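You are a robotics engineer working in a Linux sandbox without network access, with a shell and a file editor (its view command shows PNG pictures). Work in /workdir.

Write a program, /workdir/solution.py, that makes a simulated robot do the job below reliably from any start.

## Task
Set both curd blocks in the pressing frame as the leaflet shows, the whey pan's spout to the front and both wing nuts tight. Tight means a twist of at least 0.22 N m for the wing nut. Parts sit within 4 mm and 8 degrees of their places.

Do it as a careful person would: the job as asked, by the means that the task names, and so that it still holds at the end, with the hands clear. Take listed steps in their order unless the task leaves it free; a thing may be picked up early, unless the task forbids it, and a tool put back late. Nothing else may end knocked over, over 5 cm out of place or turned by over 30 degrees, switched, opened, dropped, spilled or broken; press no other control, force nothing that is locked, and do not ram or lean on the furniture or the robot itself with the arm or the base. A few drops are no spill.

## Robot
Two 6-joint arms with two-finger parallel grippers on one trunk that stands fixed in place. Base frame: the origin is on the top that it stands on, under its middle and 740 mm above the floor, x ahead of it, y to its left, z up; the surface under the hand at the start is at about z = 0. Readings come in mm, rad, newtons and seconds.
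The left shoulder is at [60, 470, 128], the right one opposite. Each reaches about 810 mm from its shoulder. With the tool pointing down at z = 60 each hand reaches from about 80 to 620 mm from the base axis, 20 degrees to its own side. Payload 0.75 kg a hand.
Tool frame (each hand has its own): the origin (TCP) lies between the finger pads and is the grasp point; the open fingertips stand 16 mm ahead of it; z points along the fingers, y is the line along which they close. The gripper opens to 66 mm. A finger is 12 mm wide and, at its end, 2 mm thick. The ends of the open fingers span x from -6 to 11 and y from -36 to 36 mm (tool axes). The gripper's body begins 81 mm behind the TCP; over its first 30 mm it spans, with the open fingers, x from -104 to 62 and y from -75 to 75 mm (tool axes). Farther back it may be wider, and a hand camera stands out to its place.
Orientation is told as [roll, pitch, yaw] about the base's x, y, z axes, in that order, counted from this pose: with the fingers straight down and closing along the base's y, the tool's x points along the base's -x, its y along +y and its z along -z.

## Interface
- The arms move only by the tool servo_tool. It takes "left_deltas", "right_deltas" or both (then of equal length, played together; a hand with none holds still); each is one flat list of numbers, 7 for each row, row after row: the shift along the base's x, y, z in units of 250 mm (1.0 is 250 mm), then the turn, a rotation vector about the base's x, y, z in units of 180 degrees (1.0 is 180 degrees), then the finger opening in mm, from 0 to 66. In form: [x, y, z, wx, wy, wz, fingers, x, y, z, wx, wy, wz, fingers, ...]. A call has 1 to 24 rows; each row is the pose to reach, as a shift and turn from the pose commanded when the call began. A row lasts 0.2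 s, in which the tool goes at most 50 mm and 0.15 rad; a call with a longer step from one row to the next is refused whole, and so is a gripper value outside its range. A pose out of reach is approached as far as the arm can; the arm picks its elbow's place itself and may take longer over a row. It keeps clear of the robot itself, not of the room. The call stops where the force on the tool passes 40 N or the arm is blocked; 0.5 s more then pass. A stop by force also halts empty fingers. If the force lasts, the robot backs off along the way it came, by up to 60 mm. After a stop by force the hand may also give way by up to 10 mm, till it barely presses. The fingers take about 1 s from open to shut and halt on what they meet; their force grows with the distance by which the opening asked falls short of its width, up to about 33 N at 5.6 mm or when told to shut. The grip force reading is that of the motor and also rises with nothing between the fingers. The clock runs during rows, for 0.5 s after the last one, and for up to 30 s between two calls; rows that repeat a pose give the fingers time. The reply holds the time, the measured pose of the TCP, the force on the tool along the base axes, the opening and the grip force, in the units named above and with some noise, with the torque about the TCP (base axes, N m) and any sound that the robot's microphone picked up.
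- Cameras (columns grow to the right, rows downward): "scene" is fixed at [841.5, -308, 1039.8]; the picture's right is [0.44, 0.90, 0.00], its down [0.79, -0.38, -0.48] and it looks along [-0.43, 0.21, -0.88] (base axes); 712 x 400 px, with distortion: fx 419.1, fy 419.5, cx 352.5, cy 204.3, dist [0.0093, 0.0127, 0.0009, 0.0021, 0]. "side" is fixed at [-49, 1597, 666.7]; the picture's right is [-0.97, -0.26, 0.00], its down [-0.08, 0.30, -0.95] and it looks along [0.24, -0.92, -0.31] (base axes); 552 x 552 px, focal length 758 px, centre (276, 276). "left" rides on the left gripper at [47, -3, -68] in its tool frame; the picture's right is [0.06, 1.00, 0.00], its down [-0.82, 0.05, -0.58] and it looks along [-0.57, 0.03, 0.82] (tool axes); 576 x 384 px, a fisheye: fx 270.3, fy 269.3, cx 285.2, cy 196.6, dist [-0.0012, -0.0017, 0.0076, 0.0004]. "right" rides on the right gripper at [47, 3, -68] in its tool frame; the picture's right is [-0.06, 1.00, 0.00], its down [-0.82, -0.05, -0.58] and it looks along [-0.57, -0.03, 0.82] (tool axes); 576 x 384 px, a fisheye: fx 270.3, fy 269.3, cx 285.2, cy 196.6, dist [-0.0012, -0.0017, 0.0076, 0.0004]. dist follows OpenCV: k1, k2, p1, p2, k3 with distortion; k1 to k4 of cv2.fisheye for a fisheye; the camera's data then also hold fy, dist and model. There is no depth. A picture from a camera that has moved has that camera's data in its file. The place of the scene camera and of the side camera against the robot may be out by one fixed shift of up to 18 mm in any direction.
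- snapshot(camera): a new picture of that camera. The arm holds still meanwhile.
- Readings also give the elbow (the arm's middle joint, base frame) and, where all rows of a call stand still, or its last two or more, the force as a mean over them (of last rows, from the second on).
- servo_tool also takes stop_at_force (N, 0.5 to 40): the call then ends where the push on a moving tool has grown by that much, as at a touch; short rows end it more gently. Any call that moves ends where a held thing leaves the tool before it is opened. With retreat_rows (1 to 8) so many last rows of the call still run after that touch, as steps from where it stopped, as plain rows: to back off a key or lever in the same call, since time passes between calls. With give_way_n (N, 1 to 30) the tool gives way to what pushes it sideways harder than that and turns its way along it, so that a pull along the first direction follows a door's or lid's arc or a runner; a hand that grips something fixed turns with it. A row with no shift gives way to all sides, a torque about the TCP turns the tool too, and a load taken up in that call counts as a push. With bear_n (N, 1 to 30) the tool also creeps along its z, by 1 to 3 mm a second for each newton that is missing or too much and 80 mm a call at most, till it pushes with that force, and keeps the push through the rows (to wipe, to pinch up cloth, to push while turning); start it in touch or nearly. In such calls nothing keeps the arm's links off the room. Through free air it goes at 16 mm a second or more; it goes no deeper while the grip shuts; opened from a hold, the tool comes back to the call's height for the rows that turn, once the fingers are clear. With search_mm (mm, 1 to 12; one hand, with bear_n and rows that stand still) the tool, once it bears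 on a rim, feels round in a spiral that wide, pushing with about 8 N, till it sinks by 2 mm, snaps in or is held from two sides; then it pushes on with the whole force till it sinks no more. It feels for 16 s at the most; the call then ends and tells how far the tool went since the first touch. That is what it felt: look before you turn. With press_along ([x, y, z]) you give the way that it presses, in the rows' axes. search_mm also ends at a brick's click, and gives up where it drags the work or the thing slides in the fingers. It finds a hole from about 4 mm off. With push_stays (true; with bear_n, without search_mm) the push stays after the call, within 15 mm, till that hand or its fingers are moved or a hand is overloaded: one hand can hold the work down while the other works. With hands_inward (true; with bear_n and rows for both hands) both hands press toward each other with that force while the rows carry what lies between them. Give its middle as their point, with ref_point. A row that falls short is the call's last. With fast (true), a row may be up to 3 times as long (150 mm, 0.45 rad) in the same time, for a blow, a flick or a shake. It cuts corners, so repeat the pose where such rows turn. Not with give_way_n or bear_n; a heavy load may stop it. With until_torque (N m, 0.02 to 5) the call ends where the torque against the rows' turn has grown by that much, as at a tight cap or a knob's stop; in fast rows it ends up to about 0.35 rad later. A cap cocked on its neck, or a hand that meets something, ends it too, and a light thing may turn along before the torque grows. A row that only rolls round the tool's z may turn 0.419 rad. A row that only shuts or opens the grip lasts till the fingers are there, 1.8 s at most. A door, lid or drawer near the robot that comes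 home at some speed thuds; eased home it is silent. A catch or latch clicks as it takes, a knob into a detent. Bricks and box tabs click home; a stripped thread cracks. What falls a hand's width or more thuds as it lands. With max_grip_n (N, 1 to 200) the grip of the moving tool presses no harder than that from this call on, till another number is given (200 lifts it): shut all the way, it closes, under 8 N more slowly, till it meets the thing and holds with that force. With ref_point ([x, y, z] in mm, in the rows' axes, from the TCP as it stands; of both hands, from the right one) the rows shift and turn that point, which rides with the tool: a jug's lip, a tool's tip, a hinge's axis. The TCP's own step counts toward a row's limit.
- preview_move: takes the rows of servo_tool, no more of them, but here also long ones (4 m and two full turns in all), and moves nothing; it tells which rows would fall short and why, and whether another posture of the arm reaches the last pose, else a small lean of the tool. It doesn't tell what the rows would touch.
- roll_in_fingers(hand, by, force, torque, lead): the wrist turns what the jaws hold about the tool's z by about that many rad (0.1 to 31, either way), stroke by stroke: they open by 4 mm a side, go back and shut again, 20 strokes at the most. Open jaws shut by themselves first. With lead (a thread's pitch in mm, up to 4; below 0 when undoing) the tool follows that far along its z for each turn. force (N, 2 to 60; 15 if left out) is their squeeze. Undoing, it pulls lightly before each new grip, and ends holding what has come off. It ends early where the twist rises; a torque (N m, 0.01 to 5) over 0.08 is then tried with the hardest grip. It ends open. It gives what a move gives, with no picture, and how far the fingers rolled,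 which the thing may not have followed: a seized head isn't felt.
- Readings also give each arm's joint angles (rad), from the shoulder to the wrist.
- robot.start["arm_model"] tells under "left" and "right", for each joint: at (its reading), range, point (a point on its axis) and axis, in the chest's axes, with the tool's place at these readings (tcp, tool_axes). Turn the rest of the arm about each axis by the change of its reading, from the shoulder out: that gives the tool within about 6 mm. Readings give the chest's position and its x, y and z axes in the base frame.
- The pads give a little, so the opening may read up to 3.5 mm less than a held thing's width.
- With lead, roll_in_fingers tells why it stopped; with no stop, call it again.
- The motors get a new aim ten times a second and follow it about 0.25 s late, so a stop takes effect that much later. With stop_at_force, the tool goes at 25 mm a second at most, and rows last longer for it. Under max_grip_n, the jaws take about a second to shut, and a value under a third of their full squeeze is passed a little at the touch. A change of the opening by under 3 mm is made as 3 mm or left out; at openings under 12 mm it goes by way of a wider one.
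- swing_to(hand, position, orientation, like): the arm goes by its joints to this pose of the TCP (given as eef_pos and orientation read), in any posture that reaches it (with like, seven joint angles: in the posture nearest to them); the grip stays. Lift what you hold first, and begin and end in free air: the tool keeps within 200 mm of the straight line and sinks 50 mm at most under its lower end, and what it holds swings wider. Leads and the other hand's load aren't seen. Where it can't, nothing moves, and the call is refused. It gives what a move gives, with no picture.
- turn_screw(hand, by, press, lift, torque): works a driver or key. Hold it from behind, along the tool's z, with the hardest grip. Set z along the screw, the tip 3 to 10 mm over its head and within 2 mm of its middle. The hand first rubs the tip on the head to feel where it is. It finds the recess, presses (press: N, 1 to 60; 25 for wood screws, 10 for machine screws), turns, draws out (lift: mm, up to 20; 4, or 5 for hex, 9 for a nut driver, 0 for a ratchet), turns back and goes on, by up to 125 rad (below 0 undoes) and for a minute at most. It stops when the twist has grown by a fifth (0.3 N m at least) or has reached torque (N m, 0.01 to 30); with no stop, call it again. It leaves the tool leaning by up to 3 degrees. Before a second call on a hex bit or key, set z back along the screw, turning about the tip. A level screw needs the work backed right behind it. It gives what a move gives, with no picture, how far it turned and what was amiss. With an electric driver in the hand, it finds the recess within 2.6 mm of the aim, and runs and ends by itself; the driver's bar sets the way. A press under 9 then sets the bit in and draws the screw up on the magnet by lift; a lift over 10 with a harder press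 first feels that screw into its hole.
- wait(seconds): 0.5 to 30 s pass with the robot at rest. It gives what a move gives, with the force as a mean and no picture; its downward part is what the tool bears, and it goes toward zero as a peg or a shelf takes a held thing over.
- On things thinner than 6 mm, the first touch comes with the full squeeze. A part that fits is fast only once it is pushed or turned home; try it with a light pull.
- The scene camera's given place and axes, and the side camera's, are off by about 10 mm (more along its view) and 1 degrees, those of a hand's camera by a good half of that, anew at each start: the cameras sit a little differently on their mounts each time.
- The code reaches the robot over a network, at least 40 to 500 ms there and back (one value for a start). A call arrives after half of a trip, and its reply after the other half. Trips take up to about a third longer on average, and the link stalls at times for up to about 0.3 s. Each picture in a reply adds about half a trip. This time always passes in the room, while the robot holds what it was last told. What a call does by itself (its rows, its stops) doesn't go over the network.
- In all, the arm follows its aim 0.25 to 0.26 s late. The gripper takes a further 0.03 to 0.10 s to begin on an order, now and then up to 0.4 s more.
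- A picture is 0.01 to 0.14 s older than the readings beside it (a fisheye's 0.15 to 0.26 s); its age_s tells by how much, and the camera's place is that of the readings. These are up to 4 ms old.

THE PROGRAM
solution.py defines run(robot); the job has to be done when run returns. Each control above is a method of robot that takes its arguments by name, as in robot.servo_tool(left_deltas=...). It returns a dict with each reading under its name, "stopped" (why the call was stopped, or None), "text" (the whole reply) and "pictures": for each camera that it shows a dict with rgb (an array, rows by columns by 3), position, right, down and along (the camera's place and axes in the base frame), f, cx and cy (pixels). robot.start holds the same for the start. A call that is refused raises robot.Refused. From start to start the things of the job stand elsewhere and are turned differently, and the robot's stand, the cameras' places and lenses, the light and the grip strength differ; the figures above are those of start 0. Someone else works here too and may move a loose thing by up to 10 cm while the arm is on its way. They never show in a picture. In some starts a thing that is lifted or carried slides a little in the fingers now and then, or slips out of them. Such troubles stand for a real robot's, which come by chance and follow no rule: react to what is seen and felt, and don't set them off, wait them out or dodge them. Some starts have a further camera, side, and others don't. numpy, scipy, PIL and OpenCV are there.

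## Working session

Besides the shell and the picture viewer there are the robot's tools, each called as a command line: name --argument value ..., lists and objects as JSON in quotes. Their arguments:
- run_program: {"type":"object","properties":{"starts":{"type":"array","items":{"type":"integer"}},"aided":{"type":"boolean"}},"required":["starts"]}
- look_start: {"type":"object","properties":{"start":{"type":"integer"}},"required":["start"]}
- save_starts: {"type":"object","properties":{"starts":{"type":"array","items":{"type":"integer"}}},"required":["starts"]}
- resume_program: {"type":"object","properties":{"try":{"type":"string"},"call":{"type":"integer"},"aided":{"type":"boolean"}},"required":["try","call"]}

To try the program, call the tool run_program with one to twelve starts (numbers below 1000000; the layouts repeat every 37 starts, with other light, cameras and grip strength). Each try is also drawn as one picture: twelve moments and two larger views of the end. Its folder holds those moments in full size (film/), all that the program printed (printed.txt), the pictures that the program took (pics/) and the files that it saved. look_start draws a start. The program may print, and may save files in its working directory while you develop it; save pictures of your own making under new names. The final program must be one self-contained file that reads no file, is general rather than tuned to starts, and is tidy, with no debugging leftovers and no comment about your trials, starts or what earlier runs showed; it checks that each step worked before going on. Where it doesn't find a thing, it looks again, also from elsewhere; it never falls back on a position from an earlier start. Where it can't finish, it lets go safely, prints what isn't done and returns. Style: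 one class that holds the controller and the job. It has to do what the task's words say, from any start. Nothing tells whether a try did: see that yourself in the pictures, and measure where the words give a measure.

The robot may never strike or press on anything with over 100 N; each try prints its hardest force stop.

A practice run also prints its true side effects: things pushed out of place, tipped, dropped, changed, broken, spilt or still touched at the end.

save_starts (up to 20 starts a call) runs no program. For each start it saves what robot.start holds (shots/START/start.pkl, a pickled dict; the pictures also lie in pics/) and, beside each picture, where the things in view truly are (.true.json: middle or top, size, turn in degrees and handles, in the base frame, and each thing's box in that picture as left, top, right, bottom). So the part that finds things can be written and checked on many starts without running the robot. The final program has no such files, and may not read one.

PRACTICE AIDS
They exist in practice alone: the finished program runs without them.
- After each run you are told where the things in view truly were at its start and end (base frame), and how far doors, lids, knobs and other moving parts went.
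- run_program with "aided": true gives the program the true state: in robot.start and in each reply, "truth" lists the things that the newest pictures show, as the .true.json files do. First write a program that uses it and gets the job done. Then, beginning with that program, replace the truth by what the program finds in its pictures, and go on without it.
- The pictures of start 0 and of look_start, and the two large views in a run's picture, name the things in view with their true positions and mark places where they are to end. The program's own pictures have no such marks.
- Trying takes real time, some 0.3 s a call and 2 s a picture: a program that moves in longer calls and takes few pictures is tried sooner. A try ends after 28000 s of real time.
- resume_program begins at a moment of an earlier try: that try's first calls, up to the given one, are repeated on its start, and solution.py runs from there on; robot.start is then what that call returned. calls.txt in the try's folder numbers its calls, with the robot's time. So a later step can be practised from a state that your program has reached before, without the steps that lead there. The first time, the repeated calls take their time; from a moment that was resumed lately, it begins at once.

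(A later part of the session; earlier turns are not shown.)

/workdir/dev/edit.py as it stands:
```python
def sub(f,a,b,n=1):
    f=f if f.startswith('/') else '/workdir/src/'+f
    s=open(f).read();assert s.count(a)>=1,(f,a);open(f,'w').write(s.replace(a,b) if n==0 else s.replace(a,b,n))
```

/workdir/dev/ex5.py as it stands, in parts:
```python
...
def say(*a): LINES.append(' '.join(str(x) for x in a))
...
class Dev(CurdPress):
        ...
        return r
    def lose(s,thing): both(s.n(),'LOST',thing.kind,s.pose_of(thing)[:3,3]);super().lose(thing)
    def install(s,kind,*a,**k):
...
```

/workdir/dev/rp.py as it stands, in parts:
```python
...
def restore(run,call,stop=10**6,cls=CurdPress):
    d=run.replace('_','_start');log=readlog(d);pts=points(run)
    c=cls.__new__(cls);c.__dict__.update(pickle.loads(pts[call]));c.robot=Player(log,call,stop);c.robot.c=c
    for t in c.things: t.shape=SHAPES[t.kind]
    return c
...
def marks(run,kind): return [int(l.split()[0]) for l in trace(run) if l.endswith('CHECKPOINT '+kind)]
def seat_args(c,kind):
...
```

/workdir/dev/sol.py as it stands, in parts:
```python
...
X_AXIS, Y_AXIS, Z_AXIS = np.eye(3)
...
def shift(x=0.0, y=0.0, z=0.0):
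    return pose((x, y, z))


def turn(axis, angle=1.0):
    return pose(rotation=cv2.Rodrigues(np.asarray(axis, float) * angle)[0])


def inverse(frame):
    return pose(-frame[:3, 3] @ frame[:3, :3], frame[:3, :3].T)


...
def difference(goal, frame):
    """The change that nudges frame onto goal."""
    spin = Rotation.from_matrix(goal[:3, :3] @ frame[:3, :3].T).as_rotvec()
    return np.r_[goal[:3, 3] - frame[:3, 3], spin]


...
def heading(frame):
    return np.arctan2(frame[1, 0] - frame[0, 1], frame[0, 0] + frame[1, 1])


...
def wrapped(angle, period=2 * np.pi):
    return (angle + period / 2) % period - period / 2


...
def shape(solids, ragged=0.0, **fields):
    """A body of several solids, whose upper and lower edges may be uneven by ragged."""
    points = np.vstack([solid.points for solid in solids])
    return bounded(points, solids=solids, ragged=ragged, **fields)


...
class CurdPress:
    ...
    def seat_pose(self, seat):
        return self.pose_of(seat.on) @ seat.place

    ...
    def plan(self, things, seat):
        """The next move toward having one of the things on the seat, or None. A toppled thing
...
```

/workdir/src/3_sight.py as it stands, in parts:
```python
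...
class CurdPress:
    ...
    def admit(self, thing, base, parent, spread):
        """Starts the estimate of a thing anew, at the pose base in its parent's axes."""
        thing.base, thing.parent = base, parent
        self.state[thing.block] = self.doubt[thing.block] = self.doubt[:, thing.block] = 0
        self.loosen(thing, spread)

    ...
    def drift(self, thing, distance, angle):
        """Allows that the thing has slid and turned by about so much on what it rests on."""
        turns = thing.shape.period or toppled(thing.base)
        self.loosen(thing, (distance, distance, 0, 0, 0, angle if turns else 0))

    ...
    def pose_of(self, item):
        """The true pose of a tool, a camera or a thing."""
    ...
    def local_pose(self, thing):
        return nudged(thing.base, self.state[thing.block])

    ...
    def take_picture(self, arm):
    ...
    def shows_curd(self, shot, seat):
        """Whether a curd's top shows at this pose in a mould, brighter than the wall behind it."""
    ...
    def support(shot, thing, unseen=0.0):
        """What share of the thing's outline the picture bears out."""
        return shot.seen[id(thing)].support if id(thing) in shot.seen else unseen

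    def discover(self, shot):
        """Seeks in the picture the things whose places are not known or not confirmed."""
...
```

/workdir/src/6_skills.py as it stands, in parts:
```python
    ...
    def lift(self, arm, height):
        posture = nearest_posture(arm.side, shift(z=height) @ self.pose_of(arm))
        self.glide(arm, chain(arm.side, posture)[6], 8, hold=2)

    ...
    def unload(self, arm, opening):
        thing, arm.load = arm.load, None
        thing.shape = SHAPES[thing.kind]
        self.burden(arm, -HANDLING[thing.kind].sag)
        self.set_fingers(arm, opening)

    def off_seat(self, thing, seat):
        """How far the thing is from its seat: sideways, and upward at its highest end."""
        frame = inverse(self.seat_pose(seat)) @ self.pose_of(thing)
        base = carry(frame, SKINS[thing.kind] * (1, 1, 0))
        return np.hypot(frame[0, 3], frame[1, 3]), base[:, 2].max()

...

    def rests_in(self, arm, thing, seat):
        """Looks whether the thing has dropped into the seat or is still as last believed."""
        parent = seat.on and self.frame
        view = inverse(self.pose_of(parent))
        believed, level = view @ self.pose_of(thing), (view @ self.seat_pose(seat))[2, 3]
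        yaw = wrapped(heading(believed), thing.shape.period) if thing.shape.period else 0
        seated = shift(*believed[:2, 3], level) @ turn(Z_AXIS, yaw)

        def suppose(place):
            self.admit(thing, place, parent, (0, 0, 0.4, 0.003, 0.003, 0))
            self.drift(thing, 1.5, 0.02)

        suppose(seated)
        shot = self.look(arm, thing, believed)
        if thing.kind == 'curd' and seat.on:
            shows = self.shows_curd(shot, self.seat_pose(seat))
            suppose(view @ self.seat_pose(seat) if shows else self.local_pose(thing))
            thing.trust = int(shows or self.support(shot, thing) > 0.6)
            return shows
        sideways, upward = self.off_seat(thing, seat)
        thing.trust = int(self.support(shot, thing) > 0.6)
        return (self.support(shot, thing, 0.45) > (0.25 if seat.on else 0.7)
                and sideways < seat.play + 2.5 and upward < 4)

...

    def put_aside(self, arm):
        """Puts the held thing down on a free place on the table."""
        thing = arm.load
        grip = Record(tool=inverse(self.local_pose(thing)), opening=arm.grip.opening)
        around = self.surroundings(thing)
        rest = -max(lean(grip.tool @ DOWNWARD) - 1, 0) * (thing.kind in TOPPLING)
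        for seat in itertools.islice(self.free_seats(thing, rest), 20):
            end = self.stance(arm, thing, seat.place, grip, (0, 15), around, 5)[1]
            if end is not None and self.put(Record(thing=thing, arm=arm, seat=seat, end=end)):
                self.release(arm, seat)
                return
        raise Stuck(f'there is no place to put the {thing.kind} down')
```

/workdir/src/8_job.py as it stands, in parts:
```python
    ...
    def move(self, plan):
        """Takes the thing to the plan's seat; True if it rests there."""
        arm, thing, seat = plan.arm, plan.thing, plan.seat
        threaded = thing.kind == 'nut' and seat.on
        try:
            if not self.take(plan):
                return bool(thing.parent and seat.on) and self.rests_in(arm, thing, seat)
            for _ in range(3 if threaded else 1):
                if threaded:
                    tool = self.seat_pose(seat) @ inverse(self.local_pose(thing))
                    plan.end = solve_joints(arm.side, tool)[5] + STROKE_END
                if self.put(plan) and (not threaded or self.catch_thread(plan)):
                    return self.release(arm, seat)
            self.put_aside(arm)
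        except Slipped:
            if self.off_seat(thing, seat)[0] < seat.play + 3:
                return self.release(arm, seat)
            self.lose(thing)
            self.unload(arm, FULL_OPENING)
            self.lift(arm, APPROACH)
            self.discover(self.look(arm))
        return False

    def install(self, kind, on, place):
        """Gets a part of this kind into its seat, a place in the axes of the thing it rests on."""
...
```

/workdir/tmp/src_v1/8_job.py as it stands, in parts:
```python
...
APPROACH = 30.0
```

```bash
cd /workdir/dev; export OPENBLAS_NUM_THREADS=1; python - <<'E'
from edit import sub
s=open('/workdir/src/6_skills.py').read()
a=s.index('    def rests_in(self');b=s.index('    def put_aside')
s=s[:a]+'''    def rests_in(self, arm, thing, seat, left):
        """Looks whether the thing has dropped into the seat from the pose where it was left."""
        parent = seat.on and self.frame
        view = inverse(self.pose_of(parent))
        left, place = view @ left, view @ self.seat_pose(seat)
        yaw = wrapped(heading(left), thing.shape.period) if thing.shape.period else 0
        hidden = thing.kind == 'curd' and seat.on

        def suppose(frame):
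            self.admit(thing, frame, parent, (0, 0, 0.4, 0.003, 0.003, 0))
            self.drift(thing, 1.5, 0.02)

        suppose(place if hidden else shift(*left[:2, 3], place[2, 3]) @ turn(Z_AXIS, yaw))
        thing.trust = 2
        if hidden and self.shows_curd(self.take_picture(arm), self.seat_pose(seat)):
            return True
        if hidden:
            suppose(left)
        shot = self.look(arm, thing, left)
        sideways, upward = self.off_seat(thing, seat)
        if (self.support(shot, thing, 0.45) > (0.25 if seat.on else 0.7)
                and sideways < seat.play + 2.5 and upward < 4 and not hidden):
            return True
        thing.trust = 2 * bool(seat.on and self.support(shot, thing) > 0.6)
        return False

    def release(self, arm, seat):
        """Lets go over the seat, draws back and looks; True if the thing rests in the seat."""
        thing = arm.load
        self.unload(arm, arm.grip.opening)
        left = self.pose_of(thing)
        for height in (APPROACH + 10, 35):
            self.lift(arm, height)
            if self.rests_in(arm, thing, seat, left):
                return True
        if not thing.trust:
            self.lose(thing)
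            self.discover(self.look(arm))
        return False

'''+s[b:]
open('/workdir/src/6_skills.py','w').write(s)
sub('8_job.py','''                return bool(thing.parent and seat.on) and self.rests_in(arm, thing, seat)
''','''                return (bool(thing.parent and seat.on)
                        and self.rests_in(arm, thing, seat, self.pose_of(thing)))
''')
sub('/workdir/dev/ex5.py','''    def lose(s,thing)''','''    def shows_curd(s,shot,seat):
        r=super().shows_curd(shot,seat);shot.seen={};say('  ',s.n(),'shows curd',r);return r
    def lose(s,thing)''')
E
python build.py rec ex5; cat > t43.py <<'E'
# replay installs: python t43.py run kind [index]
from rp import *
class C(CurdPress):
    def look(s,arm,watched=None,elsewhere=None):
        sh=super().look(arm,watched,elsewhere);w=watched or s.w;txt=''
        if w:
            txt='%s %.2f'%(w.kind,s.support(sh,w))
            if arm.load: d=difference(s.local_pose(w),inverse(arm.grip.tool));txt+=' inhand %s %s'%(-d[:3].round(1),-np.degrees(d[3:]).round(1))
        print(s.robot.i,txt,'|',' '.join('%s%.0f'%(o.item.kind[:2],o.support*100) for o in sh.seen.values()));return sh
    def take(s,plan): s.w=plan.thing;return super().take(plan)
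run,kind=sys.argv[1:3];k=int(sys.argv[3]) if len(sys.argv)>3 else 0
n=marks(run,kind)[k];c=restore(run,n,n+int(sys.argv[4]) if len(sys.argv)>4 else n+26,C);c.w=None
try: c.install(kind,*seat_args(c,kind));print('installed')
except Stop: pass
E
python t43.py 022_12 spring 0 13; python t43.py 022_13 curd 0 24;python t43.py 022_19 curd 0 32; python t43.py 022_15 mould 0 28
```

```text
260 spring 0.88 | fr82 sp88
262 spring 1.00 | fr89 le59 sp100
267 spring 0.00 | fr92 sp21
270 spring 0.00 | fr72 le100 pa99 ba84 gu89 mo63 fo58 pa100
121 curd 0.98 | fr74 le98 pa23 ba100 gu95 mo100 mo100 cu98
123 curd 0.99 | fr98 le100 pa0 cu99
127 curd 0.97 inhand [3.2 0.2 2.5] [0.3 0.6 0.1] | fr98 le98 pa0 cu97
129 curd 0.98 inhand [3.6 0.2 2.7] [0.2 0.8 0.2] | fr100 le100 pa100 ba97 gu96 mo93 mo91 cu98
131 curd 1.00 inhand [3.7 0.2 2.7] [0.2 1.  0.2] | fr100 le100 pa99 ba100 gu93 mo94 mo86 cu100
133 curd 1.00 inhand [3.9 0.2 2.6] [0.2 1.2 0.2] | fr100 le100 pa96 ba99 gu93 mo97 mo82 cu100
135 curd 1.00 inhand [3.7 0.3 2.6] [0.1 1.1 0.3] | fr100 le100 pa97 ba100 gu92 mo98 mo86 cu100 fo100
137 curd 1.00 inhand [3.7 0.3 2.7] [-0.   1.2  0.3] | fr100 le100 pa98 ba100 gu95 mo98 mo85 cu100 fo100
143 curd 0.56 inhand [ 0.8 -0.4 -8.4] [ 0.6 -3.8  0.1] | fr100 le100 pa98 ba100 gu83 mo99 mo32 cu56 fo100
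148 curd 1.00 | fr92 le41 pa59 ba97 gu66 mo70 mo57 cu100 cu100 sp100
150 curd 1.00 | fr91 le59 pa36 gu79 cu100 cu100 sp87
154 curd 1.00 inhand [ 1.1  0.1 -0.5] [0.1 0.5 0. ] | fr93 le67 pa68 gu68 cu100 cu100
157 curd 0.95 inhand [ 1.   0.2 -0.4] [0.1 0.7 0.1] | fr67 le100 pa100 ba88 mo51 cu95
159 curd 0.80 inhand [ 1.   0.2 -0.3] [0.  0.6 0.1] | fr78 le89 pa95 ba86 gu78 mo55 cu80
161 curd 0.59 inhand [ 1.   0.1 -0.2] [0.  0.6 0.1] | fr76 le84 pa91 ba69 gu91 mo60 cu59
163 curd 0.63 inhand [ 1.   0.1 -0.2] [-0.   0.6  0.1] | fr79 le92 pa97 ba91 gu88 mo100 mo60 cu63
165 curd 0.63 inhand [ 1.   0.1 -0.1] [-0.   0.6  0.1] | fr80 le91 pa96 ba89 gu85 mo100 mo64 cu63
167 curd 0.68 inhand [ 1.   0.1 -0.1] [-0.1  0.6  0.1] | fr83 le91 pa97 ba92 gu84 mo100 mo65 cu68
169 curd 0.82 inhand [-3.7 -0.5  2.5] [ 0.7 -7.  -0.2] | fr84 le90 pa97 ba89 gu82 mo92 mo22 cu82
175 curd 0.10 inhand [-3.7 -0.5  2.5] [ 0.7 -7.  -0.2] | fr73 le61 pa92 ba74 gu86 mo56 cu10 pa100
177 curd 0.04 inhand [-3.7 -0.5  2.5] [ 0.7 -7.  -0.2] | fr68 le65 pa100 ba50 mo58 cu4 pa100
79  | fr94 le95 mo97 mo100 cu96 cu93 fo97 fo100 sp90 nu97
81 mould 1.00 | le72 mo100
83 mould 1.00 | le76 mo100
87 mould 0.89 inhand [-0.1 -0.   0.1] [ 0.  -0.2  0.4] | le88 mo89
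90 mould 0.68 inhand [-0.2  0.1  0.1] [ 0.1 -0.2  0.3] | fr100 le99 pa100 ba100 gu97 mo68 pa100
92 mould 0.73 inhand [-0.4 -0.   0.1] [ 0.2 -0.2  0.2] | fr100 le85 pa99 ba100 gu93 mo73
94 mould 0.69 inhand [-0.5 -0.1  0.1] [ 0.2 -0.2  0.2] | fr100 le100 pa99 ba100 gu83 mo69
96 mould 0.67 inhand [-0.5 -0.1  0.2] [ 0.2 -0.2  0.2] | fr100 le100 pa100 ba100 gu84 mo67
98 mould 0.66 inhand [-0.5 -0.1  0.3] [ 0.2 -0.2  0.2] | fr100 le83 pa99 ba100 gu82 mo66
100 mould 0.72 inhand [-0.5 -0.1  0.2] [ 0.2 -0.1  0.3] | fr100 le100 pa100 ba97 gu72 mo72
```

run_program --starts '[11,12,13,15,16,18,19,20,21,22,23,25]'

```text
start 11: the program ran to its end; ended at 1073 s after 628 calls; force stops 0; side effects: none; picture: runs/023_start11/film.png
truly, at the start (base frame, mm): whey pan middle [235.0, 253.0, 9.0], turned -88.0 degrees; mould guide middle [374.0, 296.0, 15.0], turned -91.0 degrees; baby mould middle [445.0, 20.0, 33.0], turned -172.0 degrees; curd block middle [419.0, -232.0, 23.0], turned -79.0 degrees; mould follower middle [448.0, -112.0, 18.0], turned -103.0 degrees; press spring middle [363.0, -468.0, 20.0], turned 160.0 degrees; spring pad middle [263.0, 387.0, 9.0], turned -97.0 degrees; baby mould middle [423.0, -311.0, 33.0], turned 0.0 degrees; curd block middle [310.0, -337.0, 23.0], turned -58.0 degrees; mould follower middle [126.0, -341.0, 18.0], turned 158.0 degrees; press spring middle [474.0, -377.0, 20.0], turned 46.0 degrees; spring pad middle [228.0, -21.0, 9.0], turned -179.0 degrees; pressing bar middle [454.0, 285.0, 9.0], turned -91.0 degrees; wing nut middle [176.0, -90.0, 13.0], turned -111.0 degrees; wing nut middle [112.0, -240.0, 13.0], turned -77.0 degrees; leaflet middle [620.0, -54.0, 133.0], turned -90.0 degrees
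truly, at the end (base frame, mm): whey pan middle [302.0, 11.0, 29.0], turned -90.0 degrees; mould guide middle [320.0, 12.0, 39.0], turned -90.0 degrees; baby mould middle [320.0, -37.0, 57.0], turned 174.0 degrees; curd block middle [322.0, -36.0, 51.0], turned -45.0 degrees; mould follower middle [320.0, 59.0, 92.0], turned -87.0 degrees; press spring middle [320.0, -38.0, 106.0], turned -140.0 degrees; spring pad middle [320.0, 58.0, 127.0], turned -128.0 degrees; baby mould middle [319.0, 59.0, 57.0], turned 29.0 degrees; curd block middle [319.0, 60.0, 51.0], turned -29.0 degrees; mould follower middle [320.0, -37.0, 92.0], turned -141.0 degrees; press spring middle [320.0, 58.0, 106.0], turned 95.0 degrees; spring pad middle [320.0, -39.0, 127.0], turned -133.0 degrees; pressing bar middle [319.0, 11.0, 146.0], turned -90.0 degrees; wing nut middle [320.0, 118.0, 167.0], turned -89.0 degrees; wing nut middle [320.0, -98.0, 167.0], turned 25.0 degrees
calls 628 cpu 71 15 2

start 12: the program ran to its end; ended at 1171 s after 663 calls; force stops 0; side effects: none; picture: runs/023_start12/film.png
truly, at the start (base frame, mm): whey pan middle [279.0, 220.0, 9.0], turned -98.0 degrees; mould guide middle [425.0, 185.0, 15.0], turned -87.0 degrees; baby mould middle [322.0, -375.0, 33.0], turned 106.0 degrees; curd block middle [332.0, -294.0, 23.0], turned -83.0 degrees; mould follower middle [509.0, -29.0, 18.0], turned -60.0 degrees; press spring middle [295.0, -220.0, 20.0], turned -36.0 degrees; spring pad middle [117.0, 6.0, 9.0], turned 123.0 degrees; baby mould middle [551.0, -481.0, 33.0], turned 159.0 degrees; curd block middle [414.0, -365.0, 23.0], turned -87.0 degrees; mould follower middle [272.0, -26.0, 18.0], turned 134.0 degrees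; press spring middle [324.0, -449.0, 20.0], turned -61.0 degrees; spring pad middle [458.0, 355.0, 9.0], turned -14.0 degrees; pressing bar middle [528.0, 195.0, 9.0], turned -93.0 degrees; wing nut middle [143.0, -204.0, 13.0], turned -112.0 degrees; wing nut middle [238.0, -233.0, 13.0], turned -82.0 degrees; leaflet middle [682.0, -99.0, 133.0], turned -93.0 degrees
truly, at the end (base frame, mm): whey pan middle [354.0, -41.0, 29.0], turned -90.0 degrees; mould guide middle [371.0, -40.0, 39.0], turned 89.0 degrees; baby mould middle [372.0, 8.0, 57.0], turned 135.0 degrees; curd block middle [372.0, 8.0, 51.0], turned -70.0 degrees; mould follower middle [370.0, -88.0, 92.0], turned -120.0 degrees; press spring middle [371.0, -88.0, 106.0], turned -66.0 degrees; spring pad middle [370.0, -89.0, 127.0], turned -177.0 degrees; baby mould middle [370.0, -88.0, 57.0], turned -170.0 degrees; curd block middle [370.0, -88.0, 51.0], turned -56.0 degrees; mould follower middle [371.0, 8.0, 92.0], turned 179.0 degrees; press spring middle [370.0, 8.0, 106.0], turned -3.0 degrees; spring pad middle [370.0, 9.0, 127.0], turned -44.0 degrees; pressing bar middle [370.0, -39.0, 146.0], turned -90.0 degrees; wing nut middle [370.0, 68.0, 167.0], turned 89.0 degrees; wing nut middle [370.0, -148.0, 167.0], turned 17.0 degrees
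calls 663 cpu 78 15 2

start 13: the program ran to its end; ended at 1314 s after 636 calls; force stops 0; side effects: none; picture: runs/023_start13/film.png
truly, at the start (base frame, mm): whey pan middle [175.0, 181.0, 9.0], turned -56.0 degrees; mould guide middle [359.0, 224.0, 15.0], turned -78.0 degrees; baby mould middle [549.0, -352.0, 33.0], turned -85.0 degrees; curd block middle [511.0, -159.0, 23.0], turned -107.0 degrees; mould follower middle [284.0, -47.0, 18.0], turned -110.0 degrees; press spring middle [183.0, -280.0, 20.0], turned 28.0 degrees; spring pad middle [303.0, 398.0, 9.0], turned -13.0 degrees; baby mould middle [290.0, -499.0, 33.0], turned -136.0 degrees; curd block middle [410.0, -310.0, 23.0], turned 177.0 degrees; mould follower middle [246.0, -165.0, 18.0], turned -154.0 degrees; press spring middle [232.0, -334.0, 20.0], turned -46.0 degrees; spring pad middle [376.0, 461.0, 9.0], turned -100.0 degrees; pressing bar middle [535.0, 201.0, 9.0], turned -87.0 degrees; wing nut middle [319.0, -327.0, 13.0], turned -22.0 degrees; wing nut middle [315.0, -415.0, 13.0], turned -85.0 degrees; leaflet middle [684.0, -71.0, 133.0], turned -92.0 degrees
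truly, at the end (base frame, mm): whey pan middle [352.0, -40.0, 29.0], turned -90.0 degrees; mould guide middle [368.0, -39.0, 39.0], turned 90.0 degrees; baby mould middle [369.0, -87.0, 57.0], turned -43.0 degrees; curd block middle [365.0, 8.0, 51.0], turned -79.0 degrees; mould follower middle [370.0, -87.0, 92.0], turned -81.0 degrees; press spring middle [367.0, 10.0, 106.0], turned 27.0 degrees; spring pad middle [371.0, -88.0, 127.0], turned 137.0 degrees; baby mould middle [367.0, 9.0, 57.0], turned -65.0 degrees; curd block middle [367.0, -87.0, 51.0], turned -174.0 degrees; mould follower middle [367.0, 9.0, 92.0], turned -152.0 degrees; press spring middle [370.0, -88.0, 106.0], turned -46.0 degrees; spring pad middle [367.0, 11.0, 127.0], turned 170.0 degrees; pressing bar middle [370.0, -39.0, 146.0], turned -90.0 degrees; wing nut middle [370.0, 68.0, 167.0], turned -115.0 degrees; wing nut middle [370.0, -148.0, 167.0], turned 16.0 degrees
calls 636 cpu 71 15 2

start 15: the program ran to its end; ended at 1247 s after 695 calls; force stops 0; side effects: none; picture: runs/023_start15/film.png
truly, at the start (base frame, mm): whey pan middle [223.0, 217.0, 9.0], turned -95.0 degrees; mould guide middle [408.0, 348.0, 15.0], turned -103.0 degrees; baby mould middle [558.0, -265.0, 33.0], turned 170.0 degrees; curd block middle [480.0, -153.0, 23.0], turned 133.0 degrees; mould follower middle [465.0, -40.0, 18.0], turned -156.0 degrees; press spring middle [140.0, -310.0, 20.0], turned 44.0 degrees; spring pad middle [251.0, 481.0, 9.0], turned -119.0 degrees; baby mould middle [232.0, -355.0, 33.0], turned -169.0 degrees; curd block middle [405.0, -256.0, 23.0], turned -124.0 degrees; mould follower middle [129.0, -10.0, 18.0], turned -164.0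 degrees; press spring middle [286.0, 32.0, 20.0], turned 12.0 degrees; spring pad middle [590.0, 356.0, 9.0], turned -81.0 degrees; pressing bar middle [512.0, 220.0, 9.0], turned -93.0 degrees; wing nut middle [243.0, -165.0, 13.0], turned -91.0 degrees; wing nut middle [347.0, -170.0, 13.0], turned -84.0 degrees
truly, at the end (base frame, mm): whey pan middle [353.0, 61.0, 29.0], turned -90.0 degrees; mould guide middle [370.0, 61.0, 39.0], turned -91.0 degrees; baby mould middle [370.0, 108.0, 57.0], turned -115.0 degrees; curd block middle [370.0, 107.0, 51.0], turned -149.0 degrees; mould follower middle [370.0, 13.0, 92.0], turned 98.0 degrees; press spring middle [370.0, 13.0, 106.0], turned -124.0 degrees; spring pad middle [370.0, 14.0, 127.0], turned -167.0 degrees; baby mould middle [370.0, 14.0, 57.0], turned -49.0 degrees; curd block middle [370.0, 16.0, 51.0], turned -94.0 degrees; mould follower middle [371.0, 108.0, 92.0], turned -151.0 degrees; press spring middle [370.0, 108.0, 106.0], turned 115.0 degrees; spring pad middle [370.0, 108.0, 127.0], turned -111.0 degrees; pressing bar middle [370.0, 60.0, 146.0], turned -90.0 degrees; wing nut middle [370.0, -48.0, 167.0], turned 9.0 degrees; wing nut middle [370.0, 168.0, 167.0], turned 98.0 degrees
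calls 695 cpu 77 15 2

start 16: the program ran to its end; ended at 1301 s after 702 calls; force stops 0; side effects: none; picture: runs/023_start16/film.png
truly, at the start (base frame, mm): whey pan middle [303.0, 229.0, 9.0], turned -90.0 degrees; mould guide middle [416.0, 201.0, 15.0], turned -91.0 degrees; baby mould middle [542.0, -331.0, 33.0], turned 48.0 degrees; curd block middle [496.0, -223.0, 23.0], turned -61.0 degrees; mould follower middle [456.0, -10.0, 18.0], turned 133.0 degrees; press spring middle [199.0, -448.0, 20.0], turned 119.0 degrees; spring pad middle [135.0, 225.0, 9.0], turned 33.0 degrees; baby mould middle [441.0, -365.0, 33.0], turned 11.0 degrees; curd block middle [359.0, -382.0, 23.0], turned -108.0 degrees; mould follower middle [301.0, -207.0, 18.0], turned 90.0 degrees; press spring middle [272.0, -408.0, 20.0], turned 152.0 degrees; spring pad middle [167.0, -48.0, 9.0], turned 44.0 degrees; pressing bar middle [511.0, 210.0, 9.0], turned -86.0 degrees; wing nut middle [181.0, -246.0, 13.0], turned -65.0 degrees; wing nut middle [259.0, -314.0, 13.0], turned -58.0 degrees; leaflet middle [685.0, -23.0, 133.0], turned -90.0 degrees
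truly, at the end (base frame, mm): whey pan middle [353.0, -40.0, 29.0], turned -90.0 degrees; mould guide middle [370.0, -40.0, 39.0], turned 90.0 degrees; baby mould middle [370.0, 7.0, 57.0], turned 93.0 degrees; curd block middle [369.0, -88.0, 51.0], turned -47.0 degrees; mould follower middle [369.0, -87.0, 92.0], turned 179.0 degrees; press spring middle [370.0, -88.0, 106.0], turned -135.0 degrees; spring pad middle [370.0, -87.0, 127.0], turned -118.0 degrees; baby mould middle [369.0, -87.0, 57.0], turned 41.0 degrees; curd block middle [370.0, 9.0, 51.0], turned -65.0 degrees; mould follower middle [371.0, 8.0, 92.0], turned 73.0 degrees; press spring middle [371.0, 9.0, 106.0], turned -163.0 degrees; spring pad middle [370.0, 10.0, 127.0], turned 60.0 degrees; pressing bar middle [371.0, -41.0, 146.0], turned -90.0 degrees; wing nut middle [370.0, -148.0, 167.0], turned 16.0 degrees; wing nut middle [370.0, 68.0, 167.0], turned 91.0 degrees
calls 702 cpu 81 15 2

start 18: the program ran to its end; ended at 1386 s after 706 calls; force stops 0; side effects: none; picture: runs/023_start18/film.png
truly, at the start (base frame, mm): whey pan middle [260.0, 265.0, 9.0], turned -86.0 degrees; mould guide middle [381.0, 335.0, 15.0], turned -91.0 degrees; baby mould middle [410.0, -83.0, 33.0], turned -4.0 degrees; curd block middle [276.0, -247.0, 23.0], turned -100.0 degrees; mould follower middle [469.0, 4.0, 18.0], turned 19.0 degrees; press spring middle [242.0, -429.0, 20.0], turned 69.0 degrees; spring pad middle [184.0, 59.0, 9.0], turned 37.0 degrees; baby mould middle [353.0, -410.0, 33.0], turned -100.0 degrees; curd block middle [358.0, -219.0, 23.0], turned -82.0 degrees; mould follower middle [154.0, -40.0, 18.0], turned -164.0 degrees; press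 spring middle [273.0, -177.0, 20.0], turned -42.0 degrees; spring pad middle [68.0, 138.0, 9.0], turned 90.0 degrees; pressing bar middle [464.0, 210.0, 9.0], turned -94.0 degrees; wing nut middle [190.0, -178.0, 13.0], turned -87.0 degrees; wing nut middle [96.0, -209.0, 13.0], turned -58.0 degrees; leaflet middle [639.0, 29.0, 133.0], turned -90.0 degrees
truly, at the end (base frame, mm): whey pan middle [303.0, 11.0, 29.0], turned -90.0 degrees; mould guide middle [320.0, 10.0, 39.0], turned -90.0 degrees; baby mould middle [320.0, -37.0, 57.0], turned -3.0 degrees; curd block middle [320.0, -38.0, 51.0], turned -86.0 degrees; mould follower middle [320.0, -37.0, 92.0], turned 3.0 degrees; press spring middle [320.0, -36.0, 106.0], turned 114.0 degrees; spring pad middle [320.0, 58.0, 127.0], turned 52.0 degrees; baby mould middle [320.0, 57.0, 57.0], turned -52.0 degrees; curd block middle [320.0, 58.0, 51.0], turned -60.0 degrees; mould follower middle [320.0, 58.0, 92.0], turned -148.0 degrees; press spring middle [320.0, 57.0, 106.0], turned -75.0 degrees; spring pad middle [319.0, -36.0, 127.0], turned 138.0 degrees; pressing bar middle [320.0, 11.0, 146.0], turned -90.0 degrees; wing nut middle [320.0, -98.0, 167.0], turned 26.0 degrees; wing nut middle [320.0, 118.0, 167.0], turned 89.0 degrees
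calls 706 cpu 77 15 2

start 19: the program ran to its end; ended at 1131 s after 624 calls; force stops 0; side effects: none; picture: runs/023_start19/film.png
truly, at the start (base frame, mm): whey pan middle [260.0, 296.0, 9.0], turned -101.0 degrees; mould guide middle [443.0, 234.0, 15.0], turned -65.0 degrees; baby mould middle [520.0, -255.0, 33.0], turned 115.0 degrees; curd block middle [394.0, -198.0, 23.0], turned -60.0 degrees; mould follower middle [244.0, 43.0, 18.0], turned -92.0 degrees; press spring middle [216.0, -347.0, 20.0], turned 70.0 degrees; spring pad middle [282.0, 488.0, 9.0], turned 94.0 degrees; baby mould middle [691.0, -349.0, 33.0], turned 17.0 degrees; curd block middle [418.0, -342.0, 23.0], turned -92.0 degrees; mould follower middle [289.0, -379.0, 18.0], turned -177.0 degrees; press spring middle [628.0, -278.0, 20.0], turned 67.0 degrees; spring pad middle [444.0, 471.0, 9.0], turned 142.0 degrees; pressing bar middle [551.0, 279.0, 9.0], turned -90.0 degrees; wing nut middle [175.0, -140.0, 13.0], turned 22.0 degrees; wing nut middle [240.0, -232.0, 13.0], turned -91.0 degrees; leaflet middle [683.0, 34.0, 133.0], turned -91.0 degrees
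truly, at the end (base frame, mm): whey pan middle [354.0, 9.0, 29.0], turned -90.0 degrees; mould guide middle [370.0, 10.0, 39.0], turned -90.0 degrees; baby mould middle [370.0, 57.0, 57.0], turned 145.0 degrees; curd block middle [368.0, 58.0, 51.0], turned -14.0 degrees; mould follower middle [370.0, 57.0, 92.0], turned -76.0 degrees; press spring middle [370.0, -37.0, 106.0], turned 99.0 degrees; spring pad middle [369.0, 58.0, 127.0], turned 33.0 degrees; baby mould middle [370.0, -38.0, 57.0], turned -29.0 degrees; curd block middle [370.0, -40.0, 51.0], turned -60.0 degrees; mould follower middle [371.0, -38.0, 92.0], turned -133.0 degrees; press spring middle [370.0, 58.0, 106.0], turned 112.0 degrees; spring pad middle [370.0, -37.0, 127.0], turned 128.0 degrees; pressing bar middle [193.0, 61.0, 9.0], turned -89.0 degrees; wing nut middle [175.0, -140.0, 13.0], turned 22.0 degrees; wing nut middle [240.0, -232.0, 13.0], turned -91.0 degrees
truly, parts that move: cal button of the acidity meter slides from 0 (shut) to 2 (open) mm: -0 at the start, -0 to -0 on the way, -0 at the end
Not done, as there is no place to put the bar down. Not in place: bar, nut, nut. Wing nuts not tight: 2.
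calls 624 cpu 132 12 0

start 20: the program ran to its end; ended at 149 s after 72 calls; force stops 0; side effects: none; picture: runs/023_start20/film.png
truly, at the start (base frame, mm): whey pan middle [198.0, 314.0, 9.0], turned -54.0 degrees; mould guide middle [442.0, 421.0, 15.0], turned -86.0 degrees; baby mould middle [470.0, 10.0, 33.0], turned 98.0 degrees; curd block middle [500.0, -66.0, 23.0], turned 175.0 degrees; mould follower middle [94.0, -314.0, 18.0], turned 17.0 degrees; press spring middle [370.0, -394.0, 20.0], turned 21.0 degrees; spring pad middle [291.0, 139.0, 9.0], turned -1.0 degrees; baby mould middle [332.0, -259.0, 33.0], turned -145.0 degrees; curd block middle [449.0, -254.0, 23.0], turned -11.0 degrees; mould follower middle [548.0, -214.0, 18.0], turned -168.0 degrees; press spring middle [93.0, -156.0, 20.0], turned -20.0 degrees; spring pad middle [329.0, 552.0, 9.0], turned 134.0 degrees; pressing bar middle [539.0, 291.0, 9.0], turned -87.0 degrees; wing nut middle [172.0, -85.0, 13.0], turned 10.0 degrees; wing nut middle [275.0, -135.0, 13.0], turned -20.0 degrees; leaflet middle [687.0, 103.0, 133.0], turned -92.0 degrees
truly, at the end (base frame, mm): whey pan middle [198.0, 314.0, 9.0], turned -54.0 degrees; mould guide middle [442.0, 421.0, 15.0], turned -86.0 degrees; baby mould middle [470.0, 10.0, 33.0], turned 98.0 degrees; curd block middle [500.0, -66.0, 23.0], turned 175.0 degrees; mould follower middle [94.0, -314.0, 18.0], turned 17.0 degrees; press spring middle [370.0, -394.0, 20.0], turned 21.0 degrees; spring pad middle [291.0, 139.0, 9.0], turned -1.0 degrees; baby mould middle [332.0, -259.0, 33.0], turned -145.0 degrees; curd block middle [449.0, -254.0, 23.0], turned -11.0 degrees; mould follower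 middle [548.0, -214.0, 18.0], turned -168.0 degrees; press spring middle [93.0, -156.0, 20.0], turned -20.0 degrees; spring pad middle [329.0, 552.0, 9.0], turned 134.0 degrees; pressing bar middle [539.0, 291.0, 9.0], turned -87.0 degrees; wing nut middle [172.0, -85.0, 13.0], turned 10.0 degrees; wing nut middle [275.0, -135.0, 13.0], turned -20.0 degrees
Not done, as not found: leaflet. Not in place: pan, bar, guide, mould, mould, curd, curd, follower, follower, spring, spring, pad, pad, nut, nut. Wing nuts not tight: 2.
calls 72 cpu 17 0 0

start 21: the program ran to its end; ended at 1333 s after 639 calls; force stops 0; side effects: none; picture: runs/023_start21/film.png
truly, at the start (base frame, mm): whey pan middle [195.0, 103.0, 9.0], turned -98.0 degrees; mould guide middle [460.0, 247.0, 15.0], turned -20.0 degrees; baby mould middle [464.0, -232.0, 33.0], turned -60.0 degrees; curd block middle [376.0, -259.0, 23.0], turned -114.0 degrees; mould follower middle [231.0, -290.0, 18.0], turned 179.0 degrees; press spring middle [166.0, -189.0, 20.0], turned 27.0 degrees; spring pad middle [306.0, 231.0, 9.0], turned -4.0 degrees; baby mould middle [498.0, -394.0, 33.0], turned 7.0 degrees; curd block middle [409.0, -407.0, 23.0], turned -74.0 degrees; mould follower middle [257.0, -567.0, 18.0], turned 22.0 degrees; press spring middle [304.0, -302.0, 20.0], turned -151.0 degrees; spring pad middle [80.0, 148.0, 9.0], turned -43.0 degrees; pressing bar middle [438.0, -17.0, 9.0], turned -99.0 degrees; wing nut middle [177.0, -322.0, 13.0], turned -94.0 degrees; wing nut middle [317.0, -406.0, 13.0], turned 39.0 degrees
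truly, at the end (base frame, mm): whey pan middle [303.0, -90.0, 29.0], turned -90.0 degrees; mould guide middle [320.0, -90.0, 39.0], turned -89.0 degrees; baby mould middle [319.0, -43.0, 57.0], turned -28.0 degrees; curd block middle [321.0, -137.0, 51.0], turned -70.0 degrees; mould follower middle [321.0, -137.0, 92.0], turned 149.0 degrees; press spring middle [321.0, -137.0, 106.0], turned -3.0 degrees; spring pad middle [320.0, -40.0, 127.0], turned 12.0 degrees; baby mould middle [321.0, -137.0, 57.0], turned 52.0 degrees; curd block middle [320.0, -45.0, 51.0], turned -27.0 degrees; mould follower middle [319.0, -42.0, 92.0], turned 110.0 degrees; press spring middle [319.0, -41.0, 106.0], turned -120.0 degrees; spring pad middle [320.0, -138.0, 127.0], turned 48.0 degrees; pressing bar middle [320.0, -90.0, 146.0], turned -90.0 degrees; wing nut middle [320.0, 18.0, 167.0], turned 83.0 degrees; wing nut middle [320.0, -198.0, 167.0], turned -163.0 degrees
calls 639 cpu 74 15 2

start 22: the program ran to its end; ended at 1222 s after 677 calls; force stops 0; side effects: none; picture: runs/023_start22/film.png
truly, at the start (base frame, mm): whey pan middle [169.0, 129.0, 9.0], turned -75.0 degrees; mould guide middle [370.0, 226.0, 15.0], turned -88.0 degrees; baby mould middle [611.0, -329.0, 33.0], turned -163.0 degrees; curd block middle [453.0, -160.0, 23.0], turned -66.0 degrees; mould follower middle [271.0, -491.0, 18.0], turned 18.0 degrees; press spring middle [440.0, -494.0, 20.0], turned 1.0 degrees; spring pad middle [214.0, 360.0, 9.0], turned 61.0 degrees; baby mould middle [484.0, -343.0, 33.0], turned -3.0 degrees; curd block middle [290.0, -368.0, 23.0], turned -115.0 degrees; mould follower middle [186.0, -149.0, 18.0], turned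 -128.0 degrees; press spring middle [200.0, -435.0, 20.0], turned -158.0 degrees; spring pad middle [137.0, 298.0, 9.0], turned -84.0 degrees; pressing bar middle [458.0, 260.0, 9.0], turned -88.0 degrees; wing nut middle [278.0, -207.0, 13.0], turned -129.0 degrees; wing nut middle [209.0, -277.0, 13.0], turned 136.0 degrees; leaflet middle [621.0, -57.0, 133.0], turned -91.0 degrees
truly, at the end (base frame, mm): whey pan middle [303.0, -41.0, 29.0], turned -91.0 degrees; mould guide middle [321.0, -40.0, 39.0], turned 89.0 degrees; baby mould middle [320.0, -88.0, 57.0], turned -11.0 degrees; curd block middle [318.0, -88.0, 51.0], turned -48.0 degrees; mould follower middle [320.0, -87.0, 92.0], turned 79.0 degrees; press spring middle [321.0, 8.0, 106.0], turned 47.0 degrees; spring pad middle [320.0, 9.0, 127.0], turned 37.0 degrees; baby mould middle [323.0, 8.0, 57.0], turned 44.0 degrees; curd block middle [324.0, 9.0, 51.0], turned -99.0 degrees; mould follower middle [322.0, 8.0, 92.0], turned -142.0 degrees; press spring middle [319.0, -87.0, 106.0], turned -98.0 degrees; spring pad middle [319.0, -86.0, 127.0], turned -25.0 degrees; pressing bar middle [320.0, -41.0, 146.0], turned 90.0 degrees; wing nut middle [320.0, 68.0, 167.0], turned -94.0 degrees; wing nut middle [320.0, -148.0, 167.0], turned -158.0 degrees
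truly, parts that move: cal button of the acidity meter slides from 0 (shut) to 2 (open) mm: -0 at the start, -0 to -0 on the way, -0 at the end
calls 677 cpu 82 15 2

start 23: the program ran to its end; ended at 1243 s after 713 calls; force stops 0; side effects: none; picture: runs/023_start23/film.png
truly, at the start (base frame, mm): whey pan middle [286.0, 217.0, 9.0], turned -90.0 degrees; mould guide middle [405.0, 245.0, 15.0], turned -88.0 degrees; baby mould middle [488.0, -236.0, 33.0], turned -167.0 degrees; curd block middle [370.0, -256.0, 23.0], turned -47.0 degrees; mould follower middle [238.0, -545.0, 18.0], turned -179.0 degrees; press spring middle [122.0, -235.0, 20.0], turned -8.0 degrees; spring pad middle [234.0, 355.0, 9.0], turned 73.0 degrees; baby mould middle [476.0, -106.0, 33.0], turned 152.0 degrees; curd block middle [345.0, -390.0, 23.0], turned 87.0 degrees; mould follower middle [553.0, -350.0, 18.0], turned 70.0 degrees; press spring middle [591.0, -420.0, 20.0], turned 23.0 degrees; spring pad middle [185.0, 193.0, 9.0], turned -105.0 degrees; pressing bar middle [511.0, 144.0, 9.0], turned -89.0 degrees; wing nut middle [207.0, -137.0, 13.0], turned -67.0 degrees; wing nut middle [234.0, -333.0, 13.0], turned -72.0 degrees
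truly, at the end (base frame, mm): whey pan middle [354.0, -41.0, 29.0], turned -90.0 degrees; mould guide middle [371.0, -40.0, 39.0], turned 90.0 degrees; baby mould middle [370.0, 8.0, 57.0], turned -137.0 degrees; curd block middle [370.0, -88.0, 51.0], turned -19.0 degrees; mould follower middle [371.0, -88.0, 92.0], turned -105.0 degrees; press spring middle [370.0, -88.0, 106.0], turned -23.0 degrees; spring pad middle [371.0, 9.0, 127.0], turned 43.0 degrees; baby mould middle [371.0, -88.0, 57.0], turned -88.0 degrees; curd block middle [370.0, 9.0, 51.0], turned 136.0 degrees; mould follower middle [371.0, 9.0, 92.0], turned 114.0 degrees; press spring middle [371.0, 9.0, 106.0], turned 83.0 degrees; spring pad middle [370.0, -89.0, 127.0], turned 104.0 degrees; pressing bar middle [370.0, -40.0, 146.0], turned -90.0 degrees; wing nut middle [370.0, -148.0, 167.0], turned 18.0 degrees; wing nut middle [370.0, 68.0, 167.0], turned 92.0 degrees
calls 713 cpu 84 15 2

start 25: the program ran to its end; ended at 1450 s after 669 calls; force stops 0; side effects: none; picture: runs/023_start25/film.png
truly, at the start (base frame, mm): whey pan middle [104.0, 277.0, 9.0], turned -105.0 degrees; mould guide middle [251.0, 297.0, 15.0], turned -86.0 degrees; baby mould middle [357.0, 74.0, 33.0], turned -148.0 degrees; curd block middle [373.0, -109.0, 23.0], turned -111.0 degrees; mould follower middle [109.0, -90.0, 18.0], turned -99.0 degrees; press spring middle [226.0, -326.0, 20.0], turned -85.0 degrees; spring pad middle [129.0, 45.0, 9.0], turned 88.0 degrees; baby mould middle [256.0, -242.0, 33.0], turned -25.0 degrees; curd block middle [353.0, -288.0, 23.0], turned -68.0 degrees; mould follower middle [201.0, -440.0, 18.0], turned -174.0 degrees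; press spring middle [12.0, -240.0, 20.0], turned 120.0 degrees; spring pad middle [272.0, 547.0, 9.0], turned -62.0 degrees; pressing bar middle [358.0, 267.0, 9.0], turned 89.0 degrees; wing nut middle [88.0, -166.0, 13.0], turned -113.0 degrees; wing nut middle [117.0, -305.0, 13.0], turned 89.0 degrees; leaflet middle [544.0, 51.0, 133.0], turned -90.0 degrees
truly, at the end (base frame, mm): whey pan middle [203.0, 11.0, 29.0], turned -90.0 degrees; mould guide middle [220.0, 10.0, 39.0], turned -90.0 degrees; baby mould middle [221.0, -38.0, 57.0], turned -163.0 degrees; curd block middle [220.0, 58.0, 51.0], turned -80.0 degrees; mould follower middle [221.0, 60.0, 92.0], turned -100.0 degrees; press spring middle [220.0, -37.0, 106.0], turned -56.0 degrees; spring pad middle [220.0, -38.0, 127.0], turned 13.0 degrees; baby mould middle [220.0, 59.0, 57.0], turned -10.0 degrees; curd block middle [220.0, -38.0, 51.0], turned -25.0 degrees; mould follower middle [220.0, -38.0, 92.0], turned -115.0 degrees; press spring middle [220.0, 60.0, 106.0], turned 89.0 degrees; spring pad middle [220.0, 61.0, 127.0], turned -152.0 degrees; pressing bar middle [221.0, 11.0, 146.0], turned 90.0 degrees; wing nut middle [220.0, 118.0, 167.0], turned 77.0 degrees; wing nut middle [220.0, -98.0, 167.0], turned -144.0 degrees; cordless electrode middle [695.0, -470.0, 263.0], turned 0.0 degrees
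calls 669 cpu 83 15 2
```

```bash
cd /workdir; cp -r src tmp/src_v3; ls; ls dev; wc -l src/*; ls runs | tail -15
```

```text
dev
pics
runs
shots
solution.py
src
start0
tmp
armerr.py
ba.py
base.py
build.py
common.py
edit.py
ex1.py
ex10.py
ex2.py
ex3.py
ex4.py
ex5.py
ex6.py
ex7.py
ex8.py
ex9.py
fing.py
fit0.py
fr.py
fric.py
geo.py
gmm.py
kin0.py
lab.py
lay.py
look.py
rec.py
rp.py
sheet.py
sol.py
t1.py
t10.py
t11.py
t12.py
t13.py
t14.py
t15.py
t16.py
t17.py
t18.py
t19.py
t2.py
t20.py
t21.py
t22.py
t23.py
t24.py
t25.py
t26.py
t27.py
t28.py
t29.py
t3.py
t30.py
t31.py
t32.py
t33.py
t34.py
t35.py
t36.py
t37.py
t38.py
t39.py
t4.py
t40.py
t41.py
t42.py
t43.py
t5.py
t6.py
t7.py
t8.py
t9.py
tile.py
tr.sh
up1.py
up2.py
viz.py
  256 src/1_helpers.py
  346 src/2_models.py
  546 src/3_sight.py
  126 src/4_motion.py
  173 src/5_plan.py
  237 src/6_skills.py
   74 src/7_nuts.py
  132 src/8_job.py
    4 src/9_run.py
 1894 total
022_start22
022_start23
022_start25
023_start11
023_start12
023_start13
023_start15
023_start16
023_start18
023_start19
023_start20
023_start21
023_start22
023_start23
023_start25
```

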